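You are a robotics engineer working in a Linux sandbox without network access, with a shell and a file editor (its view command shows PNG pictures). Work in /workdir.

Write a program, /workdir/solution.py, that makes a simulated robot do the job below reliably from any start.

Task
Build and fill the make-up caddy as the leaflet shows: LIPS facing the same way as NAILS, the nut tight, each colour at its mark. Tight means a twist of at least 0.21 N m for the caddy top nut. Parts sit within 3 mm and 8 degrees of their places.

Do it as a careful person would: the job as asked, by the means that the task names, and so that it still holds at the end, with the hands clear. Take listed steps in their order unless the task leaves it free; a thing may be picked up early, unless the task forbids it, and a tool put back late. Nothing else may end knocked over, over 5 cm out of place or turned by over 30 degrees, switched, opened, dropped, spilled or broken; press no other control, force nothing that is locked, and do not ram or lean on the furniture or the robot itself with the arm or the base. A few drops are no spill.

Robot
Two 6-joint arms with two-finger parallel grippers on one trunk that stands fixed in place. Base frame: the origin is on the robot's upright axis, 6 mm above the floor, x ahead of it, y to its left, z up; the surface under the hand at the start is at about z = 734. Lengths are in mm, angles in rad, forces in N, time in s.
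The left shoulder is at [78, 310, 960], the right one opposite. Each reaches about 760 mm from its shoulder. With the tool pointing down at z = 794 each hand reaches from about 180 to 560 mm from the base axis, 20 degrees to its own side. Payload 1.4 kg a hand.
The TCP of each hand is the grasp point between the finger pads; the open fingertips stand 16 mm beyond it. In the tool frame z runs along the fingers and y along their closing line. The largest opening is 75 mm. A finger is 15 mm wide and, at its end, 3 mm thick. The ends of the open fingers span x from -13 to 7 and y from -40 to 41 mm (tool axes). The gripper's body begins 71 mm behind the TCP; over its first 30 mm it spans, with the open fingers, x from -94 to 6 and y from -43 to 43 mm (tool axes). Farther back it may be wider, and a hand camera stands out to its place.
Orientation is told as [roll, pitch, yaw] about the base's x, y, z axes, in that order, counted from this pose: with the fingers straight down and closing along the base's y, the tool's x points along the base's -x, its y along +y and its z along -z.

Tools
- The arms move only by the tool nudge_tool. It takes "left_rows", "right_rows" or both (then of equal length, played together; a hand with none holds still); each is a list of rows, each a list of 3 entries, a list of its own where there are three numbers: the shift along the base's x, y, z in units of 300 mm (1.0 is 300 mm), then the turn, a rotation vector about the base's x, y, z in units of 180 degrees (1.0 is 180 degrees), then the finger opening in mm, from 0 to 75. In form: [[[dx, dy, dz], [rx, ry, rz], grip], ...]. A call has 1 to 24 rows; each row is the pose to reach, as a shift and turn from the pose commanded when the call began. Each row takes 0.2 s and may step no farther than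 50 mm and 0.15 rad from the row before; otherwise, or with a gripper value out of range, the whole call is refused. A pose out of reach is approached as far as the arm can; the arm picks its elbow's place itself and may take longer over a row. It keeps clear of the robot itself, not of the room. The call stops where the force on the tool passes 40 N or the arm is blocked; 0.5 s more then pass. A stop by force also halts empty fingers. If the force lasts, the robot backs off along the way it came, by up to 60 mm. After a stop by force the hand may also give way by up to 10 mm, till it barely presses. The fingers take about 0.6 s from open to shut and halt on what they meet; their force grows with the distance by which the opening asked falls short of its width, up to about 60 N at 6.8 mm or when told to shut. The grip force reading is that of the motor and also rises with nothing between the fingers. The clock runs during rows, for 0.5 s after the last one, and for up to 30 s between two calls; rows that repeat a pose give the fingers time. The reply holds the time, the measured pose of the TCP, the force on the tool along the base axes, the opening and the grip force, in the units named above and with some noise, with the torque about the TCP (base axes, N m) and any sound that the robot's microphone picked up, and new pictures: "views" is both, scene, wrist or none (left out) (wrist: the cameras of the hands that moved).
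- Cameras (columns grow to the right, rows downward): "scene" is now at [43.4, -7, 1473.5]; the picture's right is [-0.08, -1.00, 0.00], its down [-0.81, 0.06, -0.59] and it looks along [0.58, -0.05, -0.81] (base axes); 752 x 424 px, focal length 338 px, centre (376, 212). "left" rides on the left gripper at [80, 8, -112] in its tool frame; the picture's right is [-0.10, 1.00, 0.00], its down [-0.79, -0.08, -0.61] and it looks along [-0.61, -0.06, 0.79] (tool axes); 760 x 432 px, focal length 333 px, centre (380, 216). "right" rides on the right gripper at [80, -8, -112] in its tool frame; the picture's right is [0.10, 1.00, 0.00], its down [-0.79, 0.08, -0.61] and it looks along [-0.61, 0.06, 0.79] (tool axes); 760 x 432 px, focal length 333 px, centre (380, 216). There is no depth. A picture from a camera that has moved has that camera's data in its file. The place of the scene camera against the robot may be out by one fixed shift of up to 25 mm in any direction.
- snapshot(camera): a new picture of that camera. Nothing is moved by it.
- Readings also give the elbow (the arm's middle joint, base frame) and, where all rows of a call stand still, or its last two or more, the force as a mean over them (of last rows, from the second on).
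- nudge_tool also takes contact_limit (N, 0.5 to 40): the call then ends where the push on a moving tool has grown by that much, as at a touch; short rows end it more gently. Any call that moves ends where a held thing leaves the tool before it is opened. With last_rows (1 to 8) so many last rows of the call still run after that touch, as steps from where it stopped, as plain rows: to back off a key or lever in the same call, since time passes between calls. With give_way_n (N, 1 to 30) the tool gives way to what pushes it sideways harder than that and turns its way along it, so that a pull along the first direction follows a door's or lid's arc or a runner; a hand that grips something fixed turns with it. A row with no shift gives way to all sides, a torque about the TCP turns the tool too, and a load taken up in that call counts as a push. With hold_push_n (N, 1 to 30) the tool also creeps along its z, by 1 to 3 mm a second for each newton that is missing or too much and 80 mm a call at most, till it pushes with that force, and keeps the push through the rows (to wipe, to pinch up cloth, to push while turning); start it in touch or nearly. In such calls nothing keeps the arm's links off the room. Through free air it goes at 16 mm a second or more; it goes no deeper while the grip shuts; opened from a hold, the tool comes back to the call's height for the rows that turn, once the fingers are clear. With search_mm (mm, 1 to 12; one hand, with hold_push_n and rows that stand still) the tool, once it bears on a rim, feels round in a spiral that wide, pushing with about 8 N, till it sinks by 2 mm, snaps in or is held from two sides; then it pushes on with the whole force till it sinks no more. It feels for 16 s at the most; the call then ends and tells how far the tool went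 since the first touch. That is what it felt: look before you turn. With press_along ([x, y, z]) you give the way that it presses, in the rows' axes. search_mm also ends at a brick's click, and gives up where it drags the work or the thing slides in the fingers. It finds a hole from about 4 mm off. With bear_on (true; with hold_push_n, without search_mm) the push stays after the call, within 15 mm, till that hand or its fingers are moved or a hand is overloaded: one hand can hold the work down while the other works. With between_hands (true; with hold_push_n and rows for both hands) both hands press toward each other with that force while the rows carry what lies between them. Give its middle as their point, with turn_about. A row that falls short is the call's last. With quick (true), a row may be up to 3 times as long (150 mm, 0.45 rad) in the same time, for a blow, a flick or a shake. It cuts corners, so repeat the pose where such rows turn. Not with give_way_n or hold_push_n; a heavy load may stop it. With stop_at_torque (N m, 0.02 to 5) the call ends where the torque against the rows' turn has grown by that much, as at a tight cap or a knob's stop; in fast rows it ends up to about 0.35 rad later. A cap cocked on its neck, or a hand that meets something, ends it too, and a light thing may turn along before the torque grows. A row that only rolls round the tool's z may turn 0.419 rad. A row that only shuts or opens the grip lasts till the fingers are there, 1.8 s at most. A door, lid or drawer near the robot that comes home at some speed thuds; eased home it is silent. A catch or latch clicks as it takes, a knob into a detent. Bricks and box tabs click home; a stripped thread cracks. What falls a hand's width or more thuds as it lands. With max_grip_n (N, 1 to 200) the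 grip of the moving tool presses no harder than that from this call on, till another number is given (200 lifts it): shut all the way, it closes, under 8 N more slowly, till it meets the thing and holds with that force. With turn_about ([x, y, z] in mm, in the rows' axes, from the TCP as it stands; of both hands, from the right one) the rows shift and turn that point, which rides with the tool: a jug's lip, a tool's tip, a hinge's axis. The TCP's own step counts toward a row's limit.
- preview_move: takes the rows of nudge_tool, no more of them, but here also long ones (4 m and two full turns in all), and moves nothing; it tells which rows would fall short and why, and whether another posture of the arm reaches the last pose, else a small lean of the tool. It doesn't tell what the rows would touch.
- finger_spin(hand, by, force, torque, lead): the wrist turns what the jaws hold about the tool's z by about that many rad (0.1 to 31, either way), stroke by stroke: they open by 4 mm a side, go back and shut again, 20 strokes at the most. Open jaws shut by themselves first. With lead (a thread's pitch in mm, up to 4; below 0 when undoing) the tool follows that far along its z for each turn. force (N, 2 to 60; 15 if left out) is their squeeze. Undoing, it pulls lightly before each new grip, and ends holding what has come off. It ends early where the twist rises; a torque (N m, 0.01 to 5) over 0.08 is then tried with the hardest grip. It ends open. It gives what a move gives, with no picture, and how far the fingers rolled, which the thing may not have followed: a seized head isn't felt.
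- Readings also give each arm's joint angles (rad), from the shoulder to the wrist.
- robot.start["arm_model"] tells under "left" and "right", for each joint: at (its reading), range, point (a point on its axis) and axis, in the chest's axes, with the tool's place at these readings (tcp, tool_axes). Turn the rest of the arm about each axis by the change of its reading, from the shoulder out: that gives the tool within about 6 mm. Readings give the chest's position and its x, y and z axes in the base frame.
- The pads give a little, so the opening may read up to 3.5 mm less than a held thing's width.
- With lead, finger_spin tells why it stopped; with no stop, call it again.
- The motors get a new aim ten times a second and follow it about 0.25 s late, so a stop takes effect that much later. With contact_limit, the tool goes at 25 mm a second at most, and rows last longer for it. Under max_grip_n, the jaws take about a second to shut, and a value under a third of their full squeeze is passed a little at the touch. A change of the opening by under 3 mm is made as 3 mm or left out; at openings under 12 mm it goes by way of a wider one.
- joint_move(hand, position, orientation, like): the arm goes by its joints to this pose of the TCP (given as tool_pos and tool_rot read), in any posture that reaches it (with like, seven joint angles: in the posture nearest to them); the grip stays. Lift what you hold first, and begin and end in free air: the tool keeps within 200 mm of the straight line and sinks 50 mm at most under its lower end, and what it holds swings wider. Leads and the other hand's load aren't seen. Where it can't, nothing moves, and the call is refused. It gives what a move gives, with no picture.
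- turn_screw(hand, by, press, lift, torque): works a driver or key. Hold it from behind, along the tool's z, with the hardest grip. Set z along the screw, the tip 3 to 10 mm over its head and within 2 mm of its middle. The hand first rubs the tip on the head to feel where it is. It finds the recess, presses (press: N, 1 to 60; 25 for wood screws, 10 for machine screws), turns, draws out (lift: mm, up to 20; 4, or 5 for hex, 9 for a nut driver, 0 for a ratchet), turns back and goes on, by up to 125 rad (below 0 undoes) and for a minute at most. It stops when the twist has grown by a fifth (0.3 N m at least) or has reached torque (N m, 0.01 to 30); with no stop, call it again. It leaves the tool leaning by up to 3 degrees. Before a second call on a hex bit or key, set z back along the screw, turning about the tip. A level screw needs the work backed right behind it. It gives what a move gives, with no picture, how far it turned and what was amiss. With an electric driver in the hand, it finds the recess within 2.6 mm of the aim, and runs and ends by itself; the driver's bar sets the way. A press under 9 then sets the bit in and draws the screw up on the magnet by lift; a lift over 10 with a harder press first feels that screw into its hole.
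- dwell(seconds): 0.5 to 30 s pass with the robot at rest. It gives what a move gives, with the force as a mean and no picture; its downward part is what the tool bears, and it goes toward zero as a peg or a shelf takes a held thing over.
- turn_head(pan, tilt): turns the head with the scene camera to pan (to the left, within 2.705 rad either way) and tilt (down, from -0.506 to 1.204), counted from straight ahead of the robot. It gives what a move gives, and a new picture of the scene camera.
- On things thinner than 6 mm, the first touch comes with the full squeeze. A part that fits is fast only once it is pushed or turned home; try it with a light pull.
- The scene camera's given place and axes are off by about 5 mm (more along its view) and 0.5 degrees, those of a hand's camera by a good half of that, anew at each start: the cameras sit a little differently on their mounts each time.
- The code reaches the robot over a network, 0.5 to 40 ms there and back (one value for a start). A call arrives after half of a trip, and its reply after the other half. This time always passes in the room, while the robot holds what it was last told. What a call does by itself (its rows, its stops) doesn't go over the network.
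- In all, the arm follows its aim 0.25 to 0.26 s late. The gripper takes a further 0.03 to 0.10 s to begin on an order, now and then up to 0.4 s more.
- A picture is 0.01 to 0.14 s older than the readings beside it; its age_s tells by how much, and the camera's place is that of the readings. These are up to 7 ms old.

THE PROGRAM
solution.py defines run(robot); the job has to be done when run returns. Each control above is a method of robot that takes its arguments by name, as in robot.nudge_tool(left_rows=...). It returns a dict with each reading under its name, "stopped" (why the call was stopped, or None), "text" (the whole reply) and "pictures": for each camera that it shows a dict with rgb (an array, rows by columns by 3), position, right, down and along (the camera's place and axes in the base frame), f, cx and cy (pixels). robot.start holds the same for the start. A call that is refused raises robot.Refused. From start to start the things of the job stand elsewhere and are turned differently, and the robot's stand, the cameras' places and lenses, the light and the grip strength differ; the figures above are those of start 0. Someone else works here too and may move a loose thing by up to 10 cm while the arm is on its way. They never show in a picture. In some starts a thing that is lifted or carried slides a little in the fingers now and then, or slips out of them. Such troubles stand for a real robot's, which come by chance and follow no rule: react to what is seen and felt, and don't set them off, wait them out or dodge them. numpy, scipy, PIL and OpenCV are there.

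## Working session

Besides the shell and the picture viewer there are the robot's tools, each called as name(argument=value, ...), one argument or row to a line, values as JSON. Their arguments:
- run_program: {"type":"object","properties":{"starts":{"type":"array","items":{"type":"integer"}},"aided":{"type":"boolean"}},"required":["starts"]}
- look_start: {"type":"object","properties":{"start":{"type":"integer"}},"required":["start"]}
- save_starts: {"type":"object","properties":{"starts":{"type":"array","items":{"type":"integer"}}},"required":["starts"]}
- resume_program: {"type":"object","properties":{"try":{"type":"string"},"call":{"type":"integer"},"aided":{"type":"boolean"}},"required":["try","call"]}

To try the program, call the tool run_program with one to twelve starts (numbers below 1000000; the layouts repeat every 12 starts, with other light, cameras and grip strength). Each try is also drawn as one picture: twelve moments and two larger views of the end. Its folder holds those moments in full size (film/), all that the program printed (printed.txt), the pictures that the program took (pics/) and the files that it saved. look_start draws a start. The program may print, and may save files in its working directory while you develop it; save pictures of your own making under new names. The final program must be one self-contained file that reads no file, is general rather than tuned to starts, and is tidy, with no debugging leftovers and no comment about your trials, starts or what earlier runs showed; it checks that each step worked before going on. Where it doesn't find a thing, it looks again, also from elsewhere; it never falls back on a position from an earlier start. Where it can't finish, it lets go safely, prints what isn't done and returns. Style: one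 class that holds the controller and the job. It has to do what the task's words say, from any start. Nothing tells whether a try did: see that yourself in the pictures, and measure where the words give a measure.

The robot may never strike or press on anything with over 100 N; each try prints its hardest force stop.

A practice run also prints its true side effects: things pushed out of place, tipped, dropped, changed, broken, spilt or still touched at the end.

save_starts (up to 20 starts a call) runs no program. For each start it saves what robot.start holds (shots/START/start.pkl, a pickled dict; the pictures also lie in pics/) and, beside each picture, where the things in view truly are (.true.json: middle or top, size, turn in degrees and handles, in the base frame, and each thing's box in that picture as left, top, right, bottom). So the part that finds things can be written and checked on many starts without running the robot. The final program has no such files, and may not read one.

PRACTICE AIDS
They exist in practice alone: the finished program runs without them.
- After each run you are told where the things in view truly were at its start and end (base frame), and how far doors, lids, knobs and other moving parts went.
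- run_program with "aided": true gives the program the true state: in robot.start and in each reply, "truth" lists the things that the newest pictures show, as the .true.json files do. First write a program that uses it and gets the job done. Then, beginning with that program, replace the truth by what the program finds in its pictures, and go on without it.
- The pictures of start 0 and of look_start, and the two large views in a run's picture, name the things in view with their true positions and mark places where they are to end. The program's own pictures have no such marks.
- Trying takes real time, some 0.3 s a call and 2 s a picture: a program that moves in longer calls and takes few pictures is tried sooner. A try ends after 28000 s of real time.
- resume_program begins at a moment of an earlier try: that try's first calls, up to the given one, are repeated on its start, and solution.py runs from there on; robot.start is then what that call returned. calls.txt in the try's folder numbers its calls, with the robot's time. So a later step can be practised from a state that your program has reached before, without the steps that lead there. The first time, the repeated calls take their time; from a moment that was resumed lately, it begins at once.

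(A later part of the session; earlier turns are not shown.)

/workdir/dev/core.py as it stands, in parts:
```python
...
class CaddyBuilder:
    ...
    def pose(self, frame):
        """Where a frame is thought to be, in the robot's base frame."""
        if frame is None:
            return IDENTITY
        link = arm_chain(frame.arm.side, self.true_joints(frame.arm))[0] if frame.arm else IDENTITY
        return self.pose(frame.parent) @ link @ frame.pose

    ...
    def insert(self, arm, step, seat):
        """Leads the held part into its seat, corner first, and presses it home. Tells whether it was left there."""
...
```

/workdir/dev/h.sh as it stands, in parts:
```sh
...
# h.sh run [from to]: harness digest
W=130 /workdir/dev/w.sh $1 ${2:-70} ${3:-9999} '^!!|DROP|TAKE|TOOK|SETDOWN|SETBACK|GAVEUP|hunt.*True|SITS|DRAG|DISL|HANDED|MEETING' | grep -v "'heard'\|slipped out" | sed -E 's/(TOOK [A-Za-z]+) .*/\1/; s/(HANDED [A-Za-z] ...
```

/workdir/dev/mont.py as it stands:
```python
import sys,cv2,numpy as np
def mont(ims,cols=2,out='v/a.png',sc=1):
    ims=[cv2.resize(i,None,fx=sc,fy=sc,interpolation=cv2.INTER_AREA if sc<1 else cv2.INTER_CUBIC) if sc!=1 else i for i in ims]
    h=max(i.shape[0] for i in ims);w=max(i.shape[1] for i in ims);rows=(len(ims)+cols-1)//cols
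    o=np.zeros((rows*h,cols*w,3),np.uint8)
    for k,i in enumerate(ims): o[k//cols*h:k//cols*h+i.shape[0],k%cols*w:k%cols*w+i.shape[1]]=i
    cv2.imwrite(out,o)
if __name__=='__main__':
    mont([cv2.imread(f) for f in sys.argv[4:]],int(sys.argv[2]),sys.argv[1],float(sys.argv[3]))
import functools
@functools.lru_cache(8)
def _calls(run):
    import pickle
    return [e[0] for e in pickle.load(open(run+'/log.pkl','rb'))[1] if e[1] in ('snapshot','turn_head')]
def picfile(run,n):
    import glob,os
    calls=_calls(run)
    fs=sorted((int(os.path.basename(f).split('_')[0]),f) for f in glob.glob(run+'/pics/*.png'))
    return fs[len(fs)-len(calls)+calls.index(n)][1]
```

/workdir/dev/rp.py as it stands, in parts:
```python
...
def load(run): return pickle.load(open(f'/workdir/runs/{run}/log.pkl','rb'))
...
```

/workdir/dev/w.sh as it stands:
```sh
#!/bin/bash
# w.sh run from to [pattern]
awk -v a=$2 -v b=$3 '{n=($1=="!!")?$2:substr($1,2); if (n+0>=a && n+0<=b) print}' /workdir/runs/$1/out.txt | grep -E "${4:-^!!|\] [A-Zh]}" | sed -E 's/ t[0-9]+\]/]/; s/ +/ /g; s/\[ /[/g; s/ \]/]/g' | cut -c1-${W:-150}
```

```bash
cd /workdir; for r in 48 52 56 57; do echo == $r; dev/w.sh 040_start$r 0 9999 'DROP|SITS|TAKE|DISLODGE' | awk '/DROP/{d=substr($1,2)+0; n=$3; t=0; x=0; on=1} /TAKE/{t++} /DISL/{x++} /SITS.*True/{if(on) printf "%s@%d:%d calls t%d x%d; ", n,d, substr($1,2)-d, t, x; on=0}'; echo; done
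```

```text
== 48
green@251:41 calls t1 x0; blue@303:41 calls t1 x0; yellow@354:41 calls t1 x0; teal@409:95 calls t3 x0; nut@550:150 calls t2 x0; brown@712:48 calls t2 x0; red@797:84 calls t2 x1; orange@891:39 calls t1 x0; pink@941:91 calls t1 x0; 
== 52
green@267:47 calls t1 x0; blue@339:41 calls t1 x0; yellow@391:66 calls t2 x0; teal@469:44 calls t1 x0; nut@558:125 calls t1 x0; purple@727:71 calls t2 x0; red@811:71 calls t2 x0; pink@923:44 calls t1 x0; beige@978:119 calls t1 x0; 
== 56
green@370:72 calls t2 x0; blue@477:68 calls t2 x0; yellow@559:70 calls t2 x0; teal@641:66 calls t2 x0; tier@725:55 calls t2 x0; nut@794:123 calls t1 x0; brown@929:40 calls t1 x0; red@1006:37 calls t1 x0; pink@1084:72 calls t2 x0; beige@1166:37 calls t1 x0; 
== 57
green@295:44 calls t1 x0; blue@353:76 calls t3 x0; yellow@445:67 calls t2 x0; teal@526:102 calls t4 x0; tier@645:39 calls t1 x0; nut@694:674 calls t12 x0; brown@1378:44 calls t1 x0; purple@1434:153 calls t2 x0; red@1599:167 calls t2 x0; orange@1779:72 calls t2 x0; 
```

```bash
cd /workdir; dev/w.sh 040_start49 438 533 'HOVER|WATCH|WORK|SITS|UPSET|!!' | cut -c1-125 | awk '/HOVER/{print prev; print; next} /WORK|!!/{print} {prev=$0}' | head -40;  dev/w.sh 040_start57 694 1370 'TAKE|TOOK|SETDOWN|HOVER|STROKE True|hunt nut True|SETBACK' | sed -E 's/(TOOK [A-Za-z]+) .*/\1/; s/(tilt [0-9.]+) tilt ([0-9]+) .*/\1 g\2/; s/([0-9])\.[0-9]?([] ]|$)/\1\2/g; s/ nut//; s/ yaw / y/; s/ tilt / t/' | tr '\n' ' ' | cut -c1-2600; python3 - <<'E'
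import sys; sys.path.insert(0,'/workdir/dev')
from rp import *
import pickle
ev,log=pickle.load(open('/workdir/runs/040_start49/log.pkl','rb'))
st=ev[-1][2]; C=st['covariance']; print()
for f in st['frames']:
    R=f.pose[:3,:3]; e=np.abs(R@R.T-np.eye(3)).max(); d=np.diag(C)[f.index]
    if e>1e-9 or d.max()>200 or d.min()<0: print(f.name,e,d)
E
```

```text
[439] WATCH [-149.9 -263.6 29.8] [-15.2 90.5 11.3] inhand [-0.8 0. 3.7 1. 0.9 2.5] 15.4
[439] HOVER blue varnish [1 1]
[455] WORK True [11.3 -0.6 9.4] [-0.2 -2.1 1.5] F [0.0, -0.8, 5.8]
[456] WATCH [11.9 0.1 10.5] [-0.5 -2.4 1.4] inhand [3.3 -1.2 -1.4 -6.6 5. -2.6] 15.2
[458] HOVER blue varnish [1 1]
[469] WORK True [3.6 0.7 3.7] [-0.7 -0.9 0.9] F [-2.8, -0.2, 8.7]
[470] WORK True [4.6 0.8 4.2] [-0.8 -1. 1.] F [-0.9, 0.6, -0.1]
[471] WATCH [4.6 -0.1 4.9] [-0.9 -1.2 0.6] inhand [-1.4 -0.1 3.9 -1.9 4.3 -0.1] 15.2
[473] HOVER blue varnish [1 1]
[482] WORK True [5.5 0.6 5.5] [-0.7 -1.3 1.2] F [-2.0, -0.9, 8.7]
[483] WATCH [6. 0.1 7.] [-0.9 -1.5 1.1] inhand [-1.6 -0.2 3.9 -1.9 5.6 -0.4] 15.2
[485] HOVER blue varnish [1 1]
[494] WORK True [8. 0.4 7.8] [-0.8 -1.6 1.5] F [-2.3, 0.1, 9.0]
[495] WATCH [9.1 -0.6 9.6] [-1.2 -1.9 1.7] inhand [-2. -0.1 4.4 -1.7 7.1 -0.6] 15.2
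[497] HOVER blue varnish [1 1]
!! 514 nudge_tool {'stopped': 'stopped in row 23 (right hand): the force on the tool passed its limit at 45 N (the readings a
[514] WORK False [4.2 -7.7 18.3] [1.5 1.2 -2.1] F [-0.7, 0.1, 0.4]
[515] WATCH [6. -10. 20.] [1.1 0.7 -2.5] inhand [-3.2 -0.1 5.4 -1. 14.1 -0.3] 15.2
[518] HOVER blue varnish [0 0]
[694] HOVER (0, 0) [697] SETBACK it slipped out of the fingers ['start_nut', 'hover', 'watch'] [703] hunt True 0.86 [347 107 749] y-60 t91 [709] TAKE left [345 110 750] y116 t86 g42 [717] TOOK True [719] SETDOWN [733] hunt True 0 [462 100 749] y146 t90 [735] TAKE right [492 96 748] y172 t83 g50 [740] TOOK False [745] TAKE left [460 101 751] y169 t93 g94 [755] TOOK True [758] SETDOWN [771] hunt True 0.78 [494 118 749] y-22 t90 [773] TAKE left [493 117 750] y-25 t91 g50 [783] TOOK True [785] SETDOWN [798] hunt True 0 [525 160 748] y-29 t88 [800] TAKE left [552 143 748] y144 t85 g42 [811] TOOK True [814] SETDOWN [827] hunt True 0.99 [479 103 734] y21 t0 [829] TAKE left [479 102 733] y25 t0 g0 [840] TOOK True [842] HOVER (0, 0) [855] HOVER (0, 0) [868] HOVER (0, 0) [880] HOVER (0, 0) [893] HOVER (0, 0) [905] HOVER (0, 0) [919] SETDOWN [932] hunt True 0.99 [478 97 734] y10 t0 [934] TAKE left [479 96 733] y15 t0 g0 [943] TOOK True [946] HOVER (0, 0) [959] HOVER (0, 0) [971] HOVER (0, 0) [983] HOVER (0, 0) [998] HOVER (0, 0) [1011] SETDOWN [1025] hunt True 0.98 [475 96 734] y23 t0 [1029] TAKE left [476 95 734] y19 t2 g0 [1040] TOOK True [1043] HOVER (0, 0) [1062] HOVER (0, 0) [1078] HOVER (0, 0) [1093] HOVER (0, 0) [1111] HOVER (0, 0) [1130] HOVER (0, 0) [1143] SETDOWN [1157] hunt True 0.91 [478 93 735] y-5 t0 [1159] TAKE left [479 91 733] y-8 t0 g0 [1166] TOOK False [1169] TAKE left [480 93 762] y-7 t178 g134 [1180] TOOK True [1182] SETDOWN [1196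] hunt True 0.82 [477 122 751] y149 t90 [1222] TAKE right [478 121 749] y99 t92 g50 [1235] TOOK True [1238] SETDOWN [1252] hunt True 0.97 [387 -188 733] y-7 t1 [1254] TAKE right [387 -188 734] y-11 t0 g0 [1263] TOOK True [1265] HOVER (0, 0) [1363] STROKE True 25 [-0.11, 0.24, 0.43] 62 [-2 -2 -0] [1368] TAKE brown lipstick right [495 -250 741] y10 t0 g25 

pink lipstick 116390.02280434407 [2.3e+08 3.9e+08 6.1e+09 1.7e+04 1.7e+04 6.8e+02]
```

```bash
cd /workdir; ls dev/src; wc -l dev/src/*; cat dev/b.sh; cat dev/src/p4*
```

```text
p1.py
p2.py
p3.py
p4.py
p5.py
p6.py
p7.py
p8.py
p9.py
wrap.py
   220 dev/src/p1.py
   298 dev/src/p2.py
   303 dev/src/p3.py
   605 dev/src/p4.py
   209 dev/src/p5.py
   220 dev/src/p6.py
   104 dev/src/p7.py
    84 dev/src/p8.py
   299 dev/src/p9.py
    96 dev/src/wrap.py
  2438 total
#!/bin/bash
# b.sh [final]
cd /workdir; cat dev/src/p[0-9].py > dev/core.py; if [ "$1" = final ]; then cp dev/core.py solution.py; else cat dev/core.py dev/src/wrap.py $@ > solution.py; fi; python3 -m py_compile solution.py

# ---------------------------------------------------------------- room to move

ROBOT_BOXES = np.array([[-100, 0, 868, 278, 430, 42], [-100, 0, 1200, 220, 200, 350],
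                        [60, 300, 940, 65, 50, 45], [60, -300, 940, 65, 50, 45]], float)
TABLE_BOX = np.array([[500, 0, -500, 2000, 2000, 500]], float)
SWING_RADIUS = 550.0
AWKWARD = 5.5  # how much dearer than the best pick a way of handling may be before a better one is prepared


def gather_boxes(groups):
    """Joins groups (pose, boxes [centre, half size] in its frame) for box_distance."""
    axes, centres, halves = [], [], []
    for pose, boxes in groups:
        axes += [pose[:3, :3]] * len(boxes)
        centres.append(boxes[:, :3] + pose[:3, 3] @ pose[:3, :3])
        halves.append(boxes[:, 3:])
    return np.array(axes), np.vstack(centres), np.vstack(halves)


def box_distance(boxes, pose, balls, enough=40.0):
    """The least distance between boxes and balls in the frame of pose; below 0 they overlap."""
    axes, centres, halves = boxes
    points = apply(pose, balls[:, :3])
    middle = points.mean(0)
    extent = (norm(points - middle, axis=1) + balls[:, 3]).max()
    near = (np.abs(middle @ axes - centres) - halves).max(1) < extent + enough
    if not near.any():
        return enough
    out = np.abs(axes[near].transpose(0, 2, 1) @ points.T - centres[near, :, None]) - halves[near, :, None]
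    distance = norm(np.maximum(out, 0), axis=1) + np.minimum(out.max(1), 0) - balls[:, 3]
    return min(enough, float(distance.min()))


def fences(tray, side):
    """Boxes that stand for whatever is behind a tray and on its outer side."""
    axes = shift(*tray[:3, 3]) @ turn(Z, wrap(yaw_of(tray), QUARTER))
    return axes, np.array([[410, 0, 0, 200, 500, 300], [0, 250 * side, 0, 135, 100, 116]], float)


def shape_balls(shape):
    return np.c_[shape.coarse.points, shape.coarse.bevel]


class CaddyBuilder:
    """Holds what is known of the room and the robot, drives the arms and does the job."""

    def __init__(self, robot):
        self.robot = robot
        self.frames, self.covariance = [], np.zeros((0, 0))
        self.table = self.add_frame("table", None, shift(z=738), [0, 0, 10, 0, 0, 0])
        self.scene = self.add_frame("scene", None, IDENTITY, np.zeros(6))
        self.arms = [self.add_arm(name) for name in SIDES]
        self.things, self.fences, self.steps = [], [], []
        self.base, = self.add_things("base", base_shape(), ["wood"])
        self.trays = self.add_things("tray", tray_shape(), ["tray"] * 2)
        self.tier, = self.add_things("tier", tier_shape(), ["wood"])
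        self.dividers = self.add_things("divider", divider_shape(), ["wood"] * 4)
        self.nut, = self.add_things("nut", nut_shape(), ["brass"])
        self.varnishes = self.add_things("varnish", varnish_shape(), VARNISH_POCKETS)
        self.lipsticks = self.add_things("lipstick", lipstick_shape(), ["lipstick"] * 6)

    # ------------------------------------------------------------ the estimate

    def add_frame(self, name, parent, pose, sigma, **more):
        """A pose against a parent frame, whose error is a part of the filter's state."""
        count = len(self.covariance)
        self.covariance = block_diag(self.covariance, spread(sigma)) if count else spread(sigma)
        self.frames.append(Record(index=slice(count, count + 6), name=name, parent=parent, pose=pose,
                                  arm=None, **more))
        return self.frames[-1]

    def add_arm(self, name):
        side, start = SIDES[name], self.robot.start
        q, count = read_joints(start, name), len(self.covariance)
        self.covariance = block_diag(self.covariance, spread(JOINT_ERROR))
        arm = Record(index=slice(count, count + 6), name=name, side=side, q=q, command=q, offsets=np.zeros(6),
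                     droop=np.zeros(6), gap=start[name + "_finger_gap"], opening=75.0, held=None, grasp=None,
                     twist=0.0, busy=True, adrift=False, rest=side * max(0.0, -q[0]))
        arm.shoulder = self.add_frame("shoulder", None, shoulder_pose(side) @ turn(Y, -0.013),
                                      [9, 3, 2, 0.002, 0.006, 0.001])
        arm.tool = self.add_frame("tool", arm.shoulder, IDENTITY, np.zeros(6))
        arm.tool.arm = arm
        mount = inverse(shoulder_pose(side) @ arm_chain(side, q)[0]) @ camera_pose(start["pictures"][name])
        arm.camera = self.add_frame(name, arm.tool, mount, [2, 2, 3, 0.003, 0.003, 0.003])
        return arm

    def add_things(self, kind, shape, colours):
        things = [self.add_frame(f"{colour} {kind}" if len(set(colours)) > 1 else kind, self.table, IDENTITY,
                                 np.zeros(6), kind=kind, shape=shape, colour=colour, fit=None, found=False,
                                 known=False, strayed=False, sightings=0, area=None, tints=[], ends=math.inf,
                                 misses=[], duds=[])
                  for colour in colours]
        self.things += things
        return things

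    def true_joints(self, arm):
        return arm.q + arm.offsets + arm_sag(arm.side, arm.q) + JOINT_PLAY * np.tanh((arm.q - arm.command) / 0.003)

    def pose(self, frame):
        """Where a frame is thought to be, in the robot's base frame."""
        if frame is None:
            return IDENTITY
        link = arm_chain(frame.arm.side, self.true_joints(frame.arm))[0] if frame.arm else IDENTITY
        return self.pose(frame.parent) @ link @ frame.pose

    def place_of(self, frame):
        return self.pose(frame)[:3, 3]

    def relative(self, origin, frame):
        return inverse(self.pose(origin)) @ self.pose(frame)

    def on_table(self, pose):
        return shift(*pose[:2, 3], self.place_of(self.table)[Z]) @ turn(Z, yaw_of(pose))

    def riders(self, thing):
        """A thing and all that sits on it."""
        return [thing] + [rider for other in self.things if other.parent is thing for rider in self.riders(other)]

    def placed(self, thing):
        """Whether a thing has been found, and so has what it sits on."""
        return thing.found and (thing.parent not in self.things or self.placed(thing.parent))

    def sensitivity(self, origin, frame):
        """How the state's errors move a frame against another, as a twist in its own axes."""
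        slope = np.zeros((6, len(self.covariance)))
        for link, sign in ((frame, 1), (origin, -1)):
            while link is not None:
                slope[:, link.index] += sign * adjoint(self.pose(link))
                if link.arm:
                    jacobian = arm_jacobian(link.arm.side, self.true_joints(link.arm))
                    slope[:, link.arm.index] += sign * adjoint(self.pose(link.parent)) @ jacobian
                link = link.parent
        return adjoint(inverse(self.pose(frame))) @ slope

    def put(self, frame, parent, pose, covariance):
        """Starts a frame's estimate afresh at a pose in the base frame."""
        frame.parent, frame.pose = parent, inverse(self.pose(parent)) @ pose
        self.forget(frame, covariance)

    def rehang(self, frame, parent):
        """Ties a frame to another parent, keeping what is known of it."""
        change = np.eye(len(self.covariance))
        change[frame.index] = self.sensitivity(parent, frame)
        frame.parent, frame.pose = parent, self.relative(parent, frame)
        self.covariance = change @ self.covariance @ change.T

    def forget(self, part, covariance):
        self.covariance[part.index] = self.covariance[:, part.index] = 0
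        self.loosen(part, covariance)

    def loosen(self, part, covariance):
        self.covariance[part.index, part.index] += covariance

    def read(self, reply, moved=None):
        for arm in self.arms:
            if arm.name + "_joint angles" in reply:
                q = read_joints(reply, arm.name)
                travel = np.abs(q - arm.q).max()
                arm.q, arm.gap, arm.twist = q, reply[arm.name + "_finger_gap"], reply[arm.name + "_ft_torque"][Z]
                if travel > 0.004 or arm is moved:
                    self.loosen(arm, travel * spread(JOINT_ERROR / 25))
                    self.loosen(arm.shoulder, travel * spread([0.3, 0.3, 0.3, 0, 0, 0]))
                    arm.tool.pose = IDENTITY
                    root = adjoint(inverse(arm_chain(arm.side, q)[0])) @ arm_jacobian(arm.side, q) * JOINT_WOBBLE
                    self.forget(arm.tool, root @ root.T + spread([0.25] * 3 + [0.001] * 3))

    # ------------------------------------------------------------ looking

    def blockers(self, view, without):
        into = inverse(self.pose(view.camera))
        return [(into @ self.pose(thing), thing.shape) for thing in self.things
                if self.placed(thing) and thing is not without]

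    def expect(self, view, frame, shape):
        """A frame's pose before a camera, the covariance of that pose, and how it depends on the state."""
        pose, slope = self.relative(view.camera, frame), self.sensitivity(view.camera, frame)
        floor = np.repeat([0.1, 0.15 / shape.size], 3)
        if frame in self.dividers and edge_on(frame, pose):
            floor += [3, 0, 3, 0, 0.08, 0]
        return pose, slope @ self.covariance @ slope.T + spread(floor, shift(*shape.centre)), slope

    def allow_for_slip(self, view, arm):
        """Loosens the estimate of a held thing if the view fits clearly better with a slip in the fingers."""
        thing = arm.held
        (expected, prior, _), blockers = self.expect(view, thing, thing.shape), self.blockers(view, thing)
        if edge_on(thing, expected) or thing.kind not in FLAT_ALONG and view.camera is not arm.camera:
            return
        slip = spread([4.5, 0.2, 4.5, 0.005, 0.17, 0.005], arm.grasp.pose)
        slip += spread([0, 0, 0, 0, 0, 0.3 * (thing in self.varnishes)])
        calm, moved = (fit_shape(view, thing.shape, thing.colour, expected, covariance, blockers)
                       for covariance in (prior, prior + slip))
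        if calm and moved and moved.quality > GOOD_FIT and moved.edges > calm.edges + 0.1:
            self.loosen(thing, slip)

    def measure(self, view, frame, shape, colour, blockers, start=None):
        """Fits a frame's shape where it is expected, and corrects the estimate by a good fit."""
        expected, prior, slope = self.expect(view, frame, shape)
        if start is None:
            fit = fit_shape(view, shape, colour, expected, prior, blockers)
        else:
            fit = refine(view, shape, colour, expected, prior, start, blockers)
        if fit and frame is self.base:
            matches = [spot_match(view, shape, fit.pose @ turn(Z, k * QUARTER), blockers) for k in range(4)]
            fit.quality *= max(matches) < 0.8 or matches[0] > 0.3 or not matches[0]
        if fit and fit.quality > GOOD_FIT:
            stiffness = np.linalg.inv(prior)
            gain = self.covariance @ slope.T @ stiffness
            self.covariance -= gain @ (prior - np.linalg.inv(stiffness + fit.information)) @ gain.T
            self.covariance = (self.covariance + self.covariance.T) / 2
            step = gain @ fit.twist
            for part in self.frames:
                part.pose = part.pose @ from_twist(step[part.index])
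            for arm in self.arms:
                arm.offsets = arm.offsets + step[arm.index]
        return fit

    def sees(self, view, thing, start=None):
        """Measures a thing in a view and tells whether it is there."""
        blockers = self.blockers(view, thing)
        gleaming = thing in self.lipsticks and thing.parent is self.tier
        thing.fit = self.measure(view, thing, thing.shape, None if gleaming else thing.colour, blockers, start)
        if not self.in_sight(thing):
            return False
        if thing.strayed and thing.parent is self.table:
            self.prop_up(thing, self.place_of(view.camera))
        if thing.fit.quality > SURE_FIT + 0.08 * (thing in self.dividers) and self.telling(thing, thing.fit, 0.4):
            thing.sightings += 1
        index, weight = visible_skin(view, thing.shape, thing.fit.pose, blockers)
        sides = view.soft[index][(weight > 0.1) & (np.abs(thing.shape.skin[:, 5]) < 0.5)]
        if len(sides) > 2:
            thing.tints.append(np.median(sides, axis=0) / view.white)
        return True

    def prop_up(self, thing, eye):
        """Moves the estimate of a thing toward the eye if it has sunk into what the thing rests on."""
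        balls, sight = shape_balls(thing.shape), eye - self.place_of(thing)
        points = apply(self.pose(thing), balls[:, :3])
        sunk = self.place_of(self.table)[Z] + self.support(thing, points).min() - (points[:, Z] - balls[:, 3]).min()
        if sunk > 0:
            thing.pose = shift(*sight * sunk / max(sight[Z], 50)) @ thing.pose
            self.loosen(thing, spread(sunk * np.array([0.4, 0.4, 0.4, 0.005, 0.005, 0.005])))

    @staticmethod
    def telling(thing, fit, share):
        """Whether enough of a thing shows in a fit to tell it from other edges."""
        return fit.share > share and not edge_on(thing, fit.pose, 0.12)

    @staticmethod
    def in_sight(thing):
        return bool(thing.fit and thing.fit.quality > GOOD_FIT)

    def should_show(self, view, thing):
        """Whether a view had to show a loose thing well. One that is not yet confirmed is doubted sooner."""
        share = 0.3 if thing.sightings < 2 and thing is not self.base else 0.5
        return (thing.parent is self.table and thing.fit and (thing.fit.share > share or thing.fit.length > 500)
                and unit(self.place_of(view.camera) - self.place_of(thing))[Z] > GRAZING)

    def picture(self, arm=None):
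        camera = arm.camera if arm else self.scene
        view = make_view(self.robot.snapshot(camera=camera.name)["pictures"][camera.name])
        view.camera = camera
        for each in self.arms:
            cover_hand(view, self.relative(camera, each.tool), each.gap)
            if each is not arm:
                cover_balls(view, inverse(self.pose(camera)), self.arm_balls(each)[1 if arm else 0:])
        return view

    def support(self, thing, points):
        """The height over the table of what a thing would rest on at these points."""
        if thing.parent is self.base:
            return np.full(len(points), TIER_SEAT)
        height = np.zeros(len(points))
        floor = RAIL_TOP if thing is self.tier else TRAY_FLOOR
        tops = [(tray, floor) for tray in self.trays] + [(self.base, BASE_TOP)]
< truncated lines 301-366 >
...+ rise / 2] * 2 + [rise, lean, lean, 0.1], axes)
                hiding = blockers + [(into @ pose @ at, rider) for at, rider in load]
                fit = fit_shape(view, shape, thing.colour, into @ pose, prior, hiding, depth)
                if (fit and self.telling(thing, fit, 0.3)
                        and box_distance(others, camera @ fit.pose, core) > (-30 if shape.spots else -5)):
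                    fit.quality -= max(0.0, borrowed(view, shape, fit.pose, blockers) - 0.15)
                    fit.quality -= self.suspicion(thing, apply(camera @ fit.pose, shape.centre))
                    matches.append(Record(fit=fit, pose=pose, blockers=hiding))
        return max(matches, key=lambda match: match.fit.quality + 0.2 * match.fit.share, default=None)

    def hunt(self, view, thing, bar=SURE_FIT):
        """Searches a view for a thing and takes it into the estimate. A covered base is found by its tier."""
        marker = self.tier if self.tier.parent is thing else thing
        shape, mount = marker.shape, self.relative(thing, marker)
        others = self.obstacles(without=self.riders(thing) + self.trays)
        match = self.best_match(view, marker, thing.area, others)
        thing.fit = match and match.fit
        if not match or match.fit.quality < bar:
            return False
        facing = IDENTITY
        if shape.spots:
            ahead, back = (spot_match(view, shape, match.fit.pose @ turn(Z, angle), match.blockers)
                           for angle in (0, math.pi))
            habit = 0.6 * math.cos(yaw_of(match.pose) - yaw_of(self.pose(marker))) if thing.known else 0.0
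            if max(ahead, back) < 0.55 and abs(ahead - back + habit) < 0.5:
                return False
            facing = turn(Z, math.pi * (ahead - back + habit < 0))
        pose = match.pose @ facing @ inverse(mount)
        pose = self.on_table(pose) if thing is self.base else pose
        axes = inverse(pose) @ shift(*apply(pose, thing.shape.centre))
        rise, lean = (6, 0.03) if thing in self.trays else (0.4, 0.6 / thing.shape.size)
        upset = thing is not self.base or tilt_of(self.pose(view.camera) @ match.fit.pose) > 2 * DEG
        if thing is self.tier or self.steps and upset:
            rise, lean = self.leeway(thing)
        self.put(thing, self.table, pose, spread([60, 60, rise, lean, lean, 0.5], axes))
        thing.sightings, thing.tints, thing.found = 0, [], True
        thing.strayed = bool(self.steps) and thing.kind in LOW_GRIPS
        if self.steps and thing.kind in ("lipstick", "nut"):
            thing.ends = 0.0 if has_fallen(pose) else 15.0
        thing.found = self.sees(view, marker, match.fit.pose @ facing)
        thing.known |= thing.found
        return thing.found

    def check_ends(self, view, thing):
        """Turns the estimate of a part end over end once the views so far speak for that."""
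        flip, blockers = turn_about(thing.shape.centre, [math.pi, 0, 0]), self.blockers(view, thing)
        kept, flipped = (end_evidence(view, thing, thing.fit.pose @ way, blockers) for way in (IDENTITY, flip))
        thing.ends += kept - flipped
        if thing.ends < 0:
            thing.ends, thing.sightings = -thing.ends, 1
            self.put(thing, self.table, self.pose(thing) @ flip,
                     spread([4, 4, 4, 0.06, 0.06, 0.02], shift(*thing.shape.centre)))

    def doubt(self, thing):
        """Gives up the place of a thing that a view had to show, unless its edges there still speak for it."""
        if thing.sightings < 2 and thing is not self.base:
            thing.found = thing.known = thing.fit.edges > 0.78 and thing.fit.surprise < 3
        elif not (self.tier.parent is thing and self.in_sight(self.tier)):
            thing.found = thing.fit.quality > 0.4 or thing.fit.edges > 0.52
        if thing.strayed and not thing.found:
            thing.duds.append(apply(self.pose(thing), thing.shape.centre))

    def observe(self, view):
        """Measures all that a hand's camera shows, and searches the view for what is missing."""
        arm, shown = view.camera.parent.arm, []
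        self.loosen(self.tier, spread([0, 0, 0, 0, 0, 0.03 * (self.tier.parent is self.base)]))
        for thing in self.things:
            thing.fit = None
            if self.placed(thing) and thing.kind != "tray":
                line = outline(view, thing.shape, self.relative(view.camera, thing), self.blockers(view, thing))
                if line.share > 0.3 or line.length > 250:
                    shown.append((line.length, thing))
        shown = [thing for _, thing in sorted(shown, key=lambda entry: -entry[0])]
        for each in self.arms:
            if each.held:
                self.allow_for_slip(view, each)
        missed = [thing for thing in shown if not self.sees(view, thing)]
        if missed and all(thing in missed for thing in shown if thing is not arm.held):
            self.loosen(arm.tool, 9 * self.covariance[arm.tool.index, arm.tool.index])
        for thing in missed:
            if self.should_show(view, thing):
                play = 7 if thing is self.base else 2
                self.loosen(thing, spread([play, play, 0.2, 0.005, 0.005, 1.5 * play / thing.shape.size]))
            if not self.sees(view, thing) and self.should_show(view, thing):
                self.doubt(thing)
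        for bar in (0.82, SURE_FIT):
            absent = []
            for thing in self.things:
                hopeful = bar > SURE_FIT or self.in_sight(thing) or not thing.fit
                if thing.area and not thing.found and hopeful and thing.name not in absent:
                    absent += [] if self.hunt(view, thing, bar) else [thing.name]
        for thing in self.things:
            if thing.ends < 60 and thing.found and thing.parent is self.table and self.in_sight(thing):
                self.check_ends(view, thing)

    def look(self, arm):
        self.observe(self.picture(arm))

    def calibrate_camera(self, arm):
        """Finds the hand camera's true place on the hand from the outline of the fingers."""
        for gap in (75, 30, 52):
            self.grip(arm, gap)
            view = self.picture(arm)
            view.covered[3:-3, 3:-3] = 0
            self.measure(view, arm.tool, finger_shape(arm.gap, arm.camera.pose[Y, 3]), None, [])

    # ------------------------------------------------------------ moving

    def solve(self, arm, pose, margin=0.03):
        """The command that brings the tool truly to a pose, or None."""
        q = arm_joints(arm.side, inverse(arm.shoulder.pose) @ pose)
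        if q is None:
            return None
        q = q - arm.offsets + arm.droop
        if (q < JOINT_RANGE[0] + margin).any() or (q > JOINT_RANGE[1] - margin).any():
            return None
        return q - arm_sag(arm.side, q)

    def tool_at(self, arm, command):
        q = command - arm.droop
        return arm.shoulder.pose @ arm_chain(arm.side, q + arm.offsets + arm_sag(arm.side, q))[0]

    def leaned(self, arm, pose, pivot=None, margin=0.1, most=70):
        """The pose, tipped about pivot toward or away from the shoulder till it is in reach, or None."""
        pivot = pose[:3, 3] if pivot is None else pivot
        axes = shift(*pivot) @ turn(Z, self.heading(arm, pivot))
        local = inverse(axes) @ pose
        for angle in sorted(np.arange(-min(most, 30), most + 1, 1.5), key=abs):
            tipped = axes @ turn(Y, -angle * DEG) @ local
            if self.solve(arm, tipped, margin) is not None:
                return tipped
        return None

    def play(self, arm, commands, **options):
        """Plays one row for each joint command. Tells whether all ran; a stop resets the commands of both arms."""
        for first in range(0, len(commands), 24):
            batch, start = commands[first:first + 24], arm_chain(arm.side, arm.command)[0]
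            poses = [arm_chain(arm.side, q)[0] for q in batch]
            rows = [[((pose[:3, 3] - start[:3, 3]) / 300).tolist(),
                     (to_twist(pose @ inverse(start))[3:] / math.pi).tolist(), arm.opening] for pose in poses]
            reply = self.robot.nudge_tool(**{arm.name + "_rows": rows}, **options)
            arm.command = batch[-1]
            self.read(reply, arm)
            if reply["stopped"] or any("out of reach" in key for key in reply):
                for each in self.arms if reply["stopped"] else [arm]:
                    each.command, each.adrift = each.q, True
                return False
        return True

    def restate(self, arm):
        """Commands an arm outright to stay where it is, if a call that was cut short has left its command unsure."""
        if arm.adrift:
            command = np.clip(arm.q + arm.droop, *JOINT_RANGE)
            pose = shoulder_pose(arm.side) @ arm_chain(arm.side, command)[0] @ DOWN
            angles = Rotation.from_matrix(pose[:3, :3]).as_euler("xyz")
            with suppress(self.robot.Refused):
                self.read(self.robot.joint_move(hand=arm.name, position=pose[:3, 3].tolist(),
                                                orientation=angles.tolist(), like=np.insert(command, 2, 0).tolist()))
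                arm.command, arm.adrift = command, False

    def ramp(self, arm, start, end, step):
        """Joint commands from start to end, at most step mm (or as many fifths of a degree) apart."""
        count = 1
        while True:
            commands = np.linspace(start, end, count + 1)
            poses = [arm_chain(arm.side, q)[0] for q in commands]
            twists = np.array([to_twist(inverse(a) @ b) for a, b in zip(poses, poses[1:])])
            worst = max(norm(twists[:, :3], axis=1).max(), 300 * norm(twists[:, 3:], axis=1).max()) / step
            if worst <= 1:
                return list(commands[1:])
            count = max(count + 1, int(count * worst))

    def grip(self, arm, opening):
        arm.opening = float(min(opening, 75))
        self.play(arm, [arm.command] * 3)

    def obstacles(self, arm=None, without=(), extra=()):
        """Boxes round all that is known; for an arm, round the other arm too."""
        groups = [(IDENTITY, ROBOT_BOXES), (self.pose(self.table), TABLE_BOX), *self.fences, *extra]
        groups += [(self.pose(thing), thing.shape.boxes) for thing in self.things
                   if thing.known and not thing.parent.arm and thing not in without]
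        if arm:
            balls = self.arm_balls(self.other(arm))
            groups.append((IDENTITY, np.c_[balls, balls[:, 3], balls[:, 3]]))
        return gather_boxes(groups)

    def other(self, arm):
        return self.arms[arm is self.arms[0]]

    def arm_balls(self, arm):
        """A whole arm, roughly, as balls in the base frame."""
        tool, joints, _ = arm_chain(arm.side, self.true_joints(arm))
        hand = np.array([[0, 0, -10, 42], [-42, 0, -75, 62], [-44, 0, -130, 48], [75, 0, -125, 36]])
        links = np.vstack([np.linspace(a, b, 6) for a, b in zip(joints[1:3], joints[2:4])] + [joints[4]])
        points = apply(arm.shoulder.pose, np.vstack([apply(tool, hand[:, :3]), links]))
        return np.c_[points, np.r_[hand[:, 3], np.full(len(links), 48)]]

    def load_balls(self, arm):
        balls = hand_balls(arm.side, round(max(arm.gap, arm.opening)))
        if arm.held:
            load = shape_balls(arm.held.shape)
            balls = np.vstack([balls, np.c_[apply(arm.held.pose, load[:, :3]), load[:, 3]]])
        return balls

    def way_out(self, arm, pose, height, swinging):
        """Commands that lead from a pose up to a height and, ahead of a swing, in from the back of the table."""
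        outward, rise = pose[:2, 3] - arm.shoulder.pose[:2, 3], max(0.0, height - pose[Z, 3])
        moves = [shift(z=rise)] if rise > 5 else []
        if swinging and norm(outward) > SWING_RADIUS + 10:
            moves.append(shift(*SWING_RADIUS * unit(outward) - outward, rise))
        vias = [self.leaned(arm, move @ pose) for move in moves]
        return [self.solve(arm, via) for via in vias if via is not None]

    def travel(self, arm, pose, step=40.0):
        """Goes to a pose by the lowest way that keeps clear of everything."""
        self.restate(arm)
        boxes, balls = self.obstacles(arm), self.load_balls(arm)
        start, (goal,) = self.tool_at(arm, arm.command), self.commands_for(arm, [pose])
        ends = [(end[:2, 3], box_distance(boxes, end, balls, 27) - 2) for end in (start, pose)]
        low, best = min(start[Z, 3], pose[Z, 3]), None
        for height in low + np.array([0, 40, 80, 120, 160, 210, 270]):
            out, back = (self.way_out(arm, end, height, abs(goal[0] - arm.command[0]) > 0.15) for end in (start, pose))
            corners = [arm.command, *out, *back[::-1], goal]
            lack = 0.0
            for a, b in zip(corners, corners[1:]):
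                for q in self.ramp(arm, a, b, 20):
                    at = self.tool_at(arm, q)
                    wanted = min(np.interp(norm(at[:2, 3] - place), [0, 150], [room, 25]) for place, room in ends)
                    lack = math.hypot(lack, max(0.0, wanted - box_distance(boxes, at, balls)))
            if best is None or lack < best[0] - 1:
                best = lack, corners
            if lack < 1:
                break
        commands = []
        for a, b in zip(best[1], best[1][1:]):
            commands += self.ramp(arm, a, b, step) + [b]
        return self.play(arm, commands)

    def heading(self, arm, point):
        x, y, _ = point - arm.shoulder.pose[:3, 3]
        return math.atan2(y, x)

    def park(self, arm):
        """Folds an arm up, its camera toward the base. It stays over the table, where the room is known."""
        target = self.place_of(self.base) + 60 * UP
        outward = min(arm.side * arm.rest, arm.side * self.heading(arm, target) + 1.25)
        wrists = product(np.linspace(0.9, 1.4, 4), np.linspace(0.9, 2.24, 9), np.linspace(-1.8, 1.8, 13))
        poses = [self.tool_at(arm, np.r_[-outward, FOLDED, wrist]) for wrist in wrists]
        sights = np.array([unit(apply(inverse(pose @ arm.camera.pose), target)) for pose in poses])
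        self.travel(arm, poses[np.argmax(sights @ PAST_FINGERS - 0.06 * np.array(poses)[:, Z, Z])])

    def engage(self, arm):
        """Clears the work area of the other arm."""
        if self.other(arm).busy:
            self.park(self.other(arm))
        arm.busy, self.other(arm).busy = True, False

    def point_at(self, arm, point, distance, yaw=0.0, tilt=0.0):
        """Puts a point into the free part of a hand's view (yaw counts from the arm's heading), if it can."""
        pose = pointing(point, self.heading(arm, point) + yaw, tilt) @ shift(0.4 * distance - 35, 0, -distance)
        pose = self.leaned(arm, pose, point)
        if pose is not None and box_distance(self.obstacles(arm), pose, self.load_balls(arm)) > 25:
            return self.travel(arm, pose)
        return False
```

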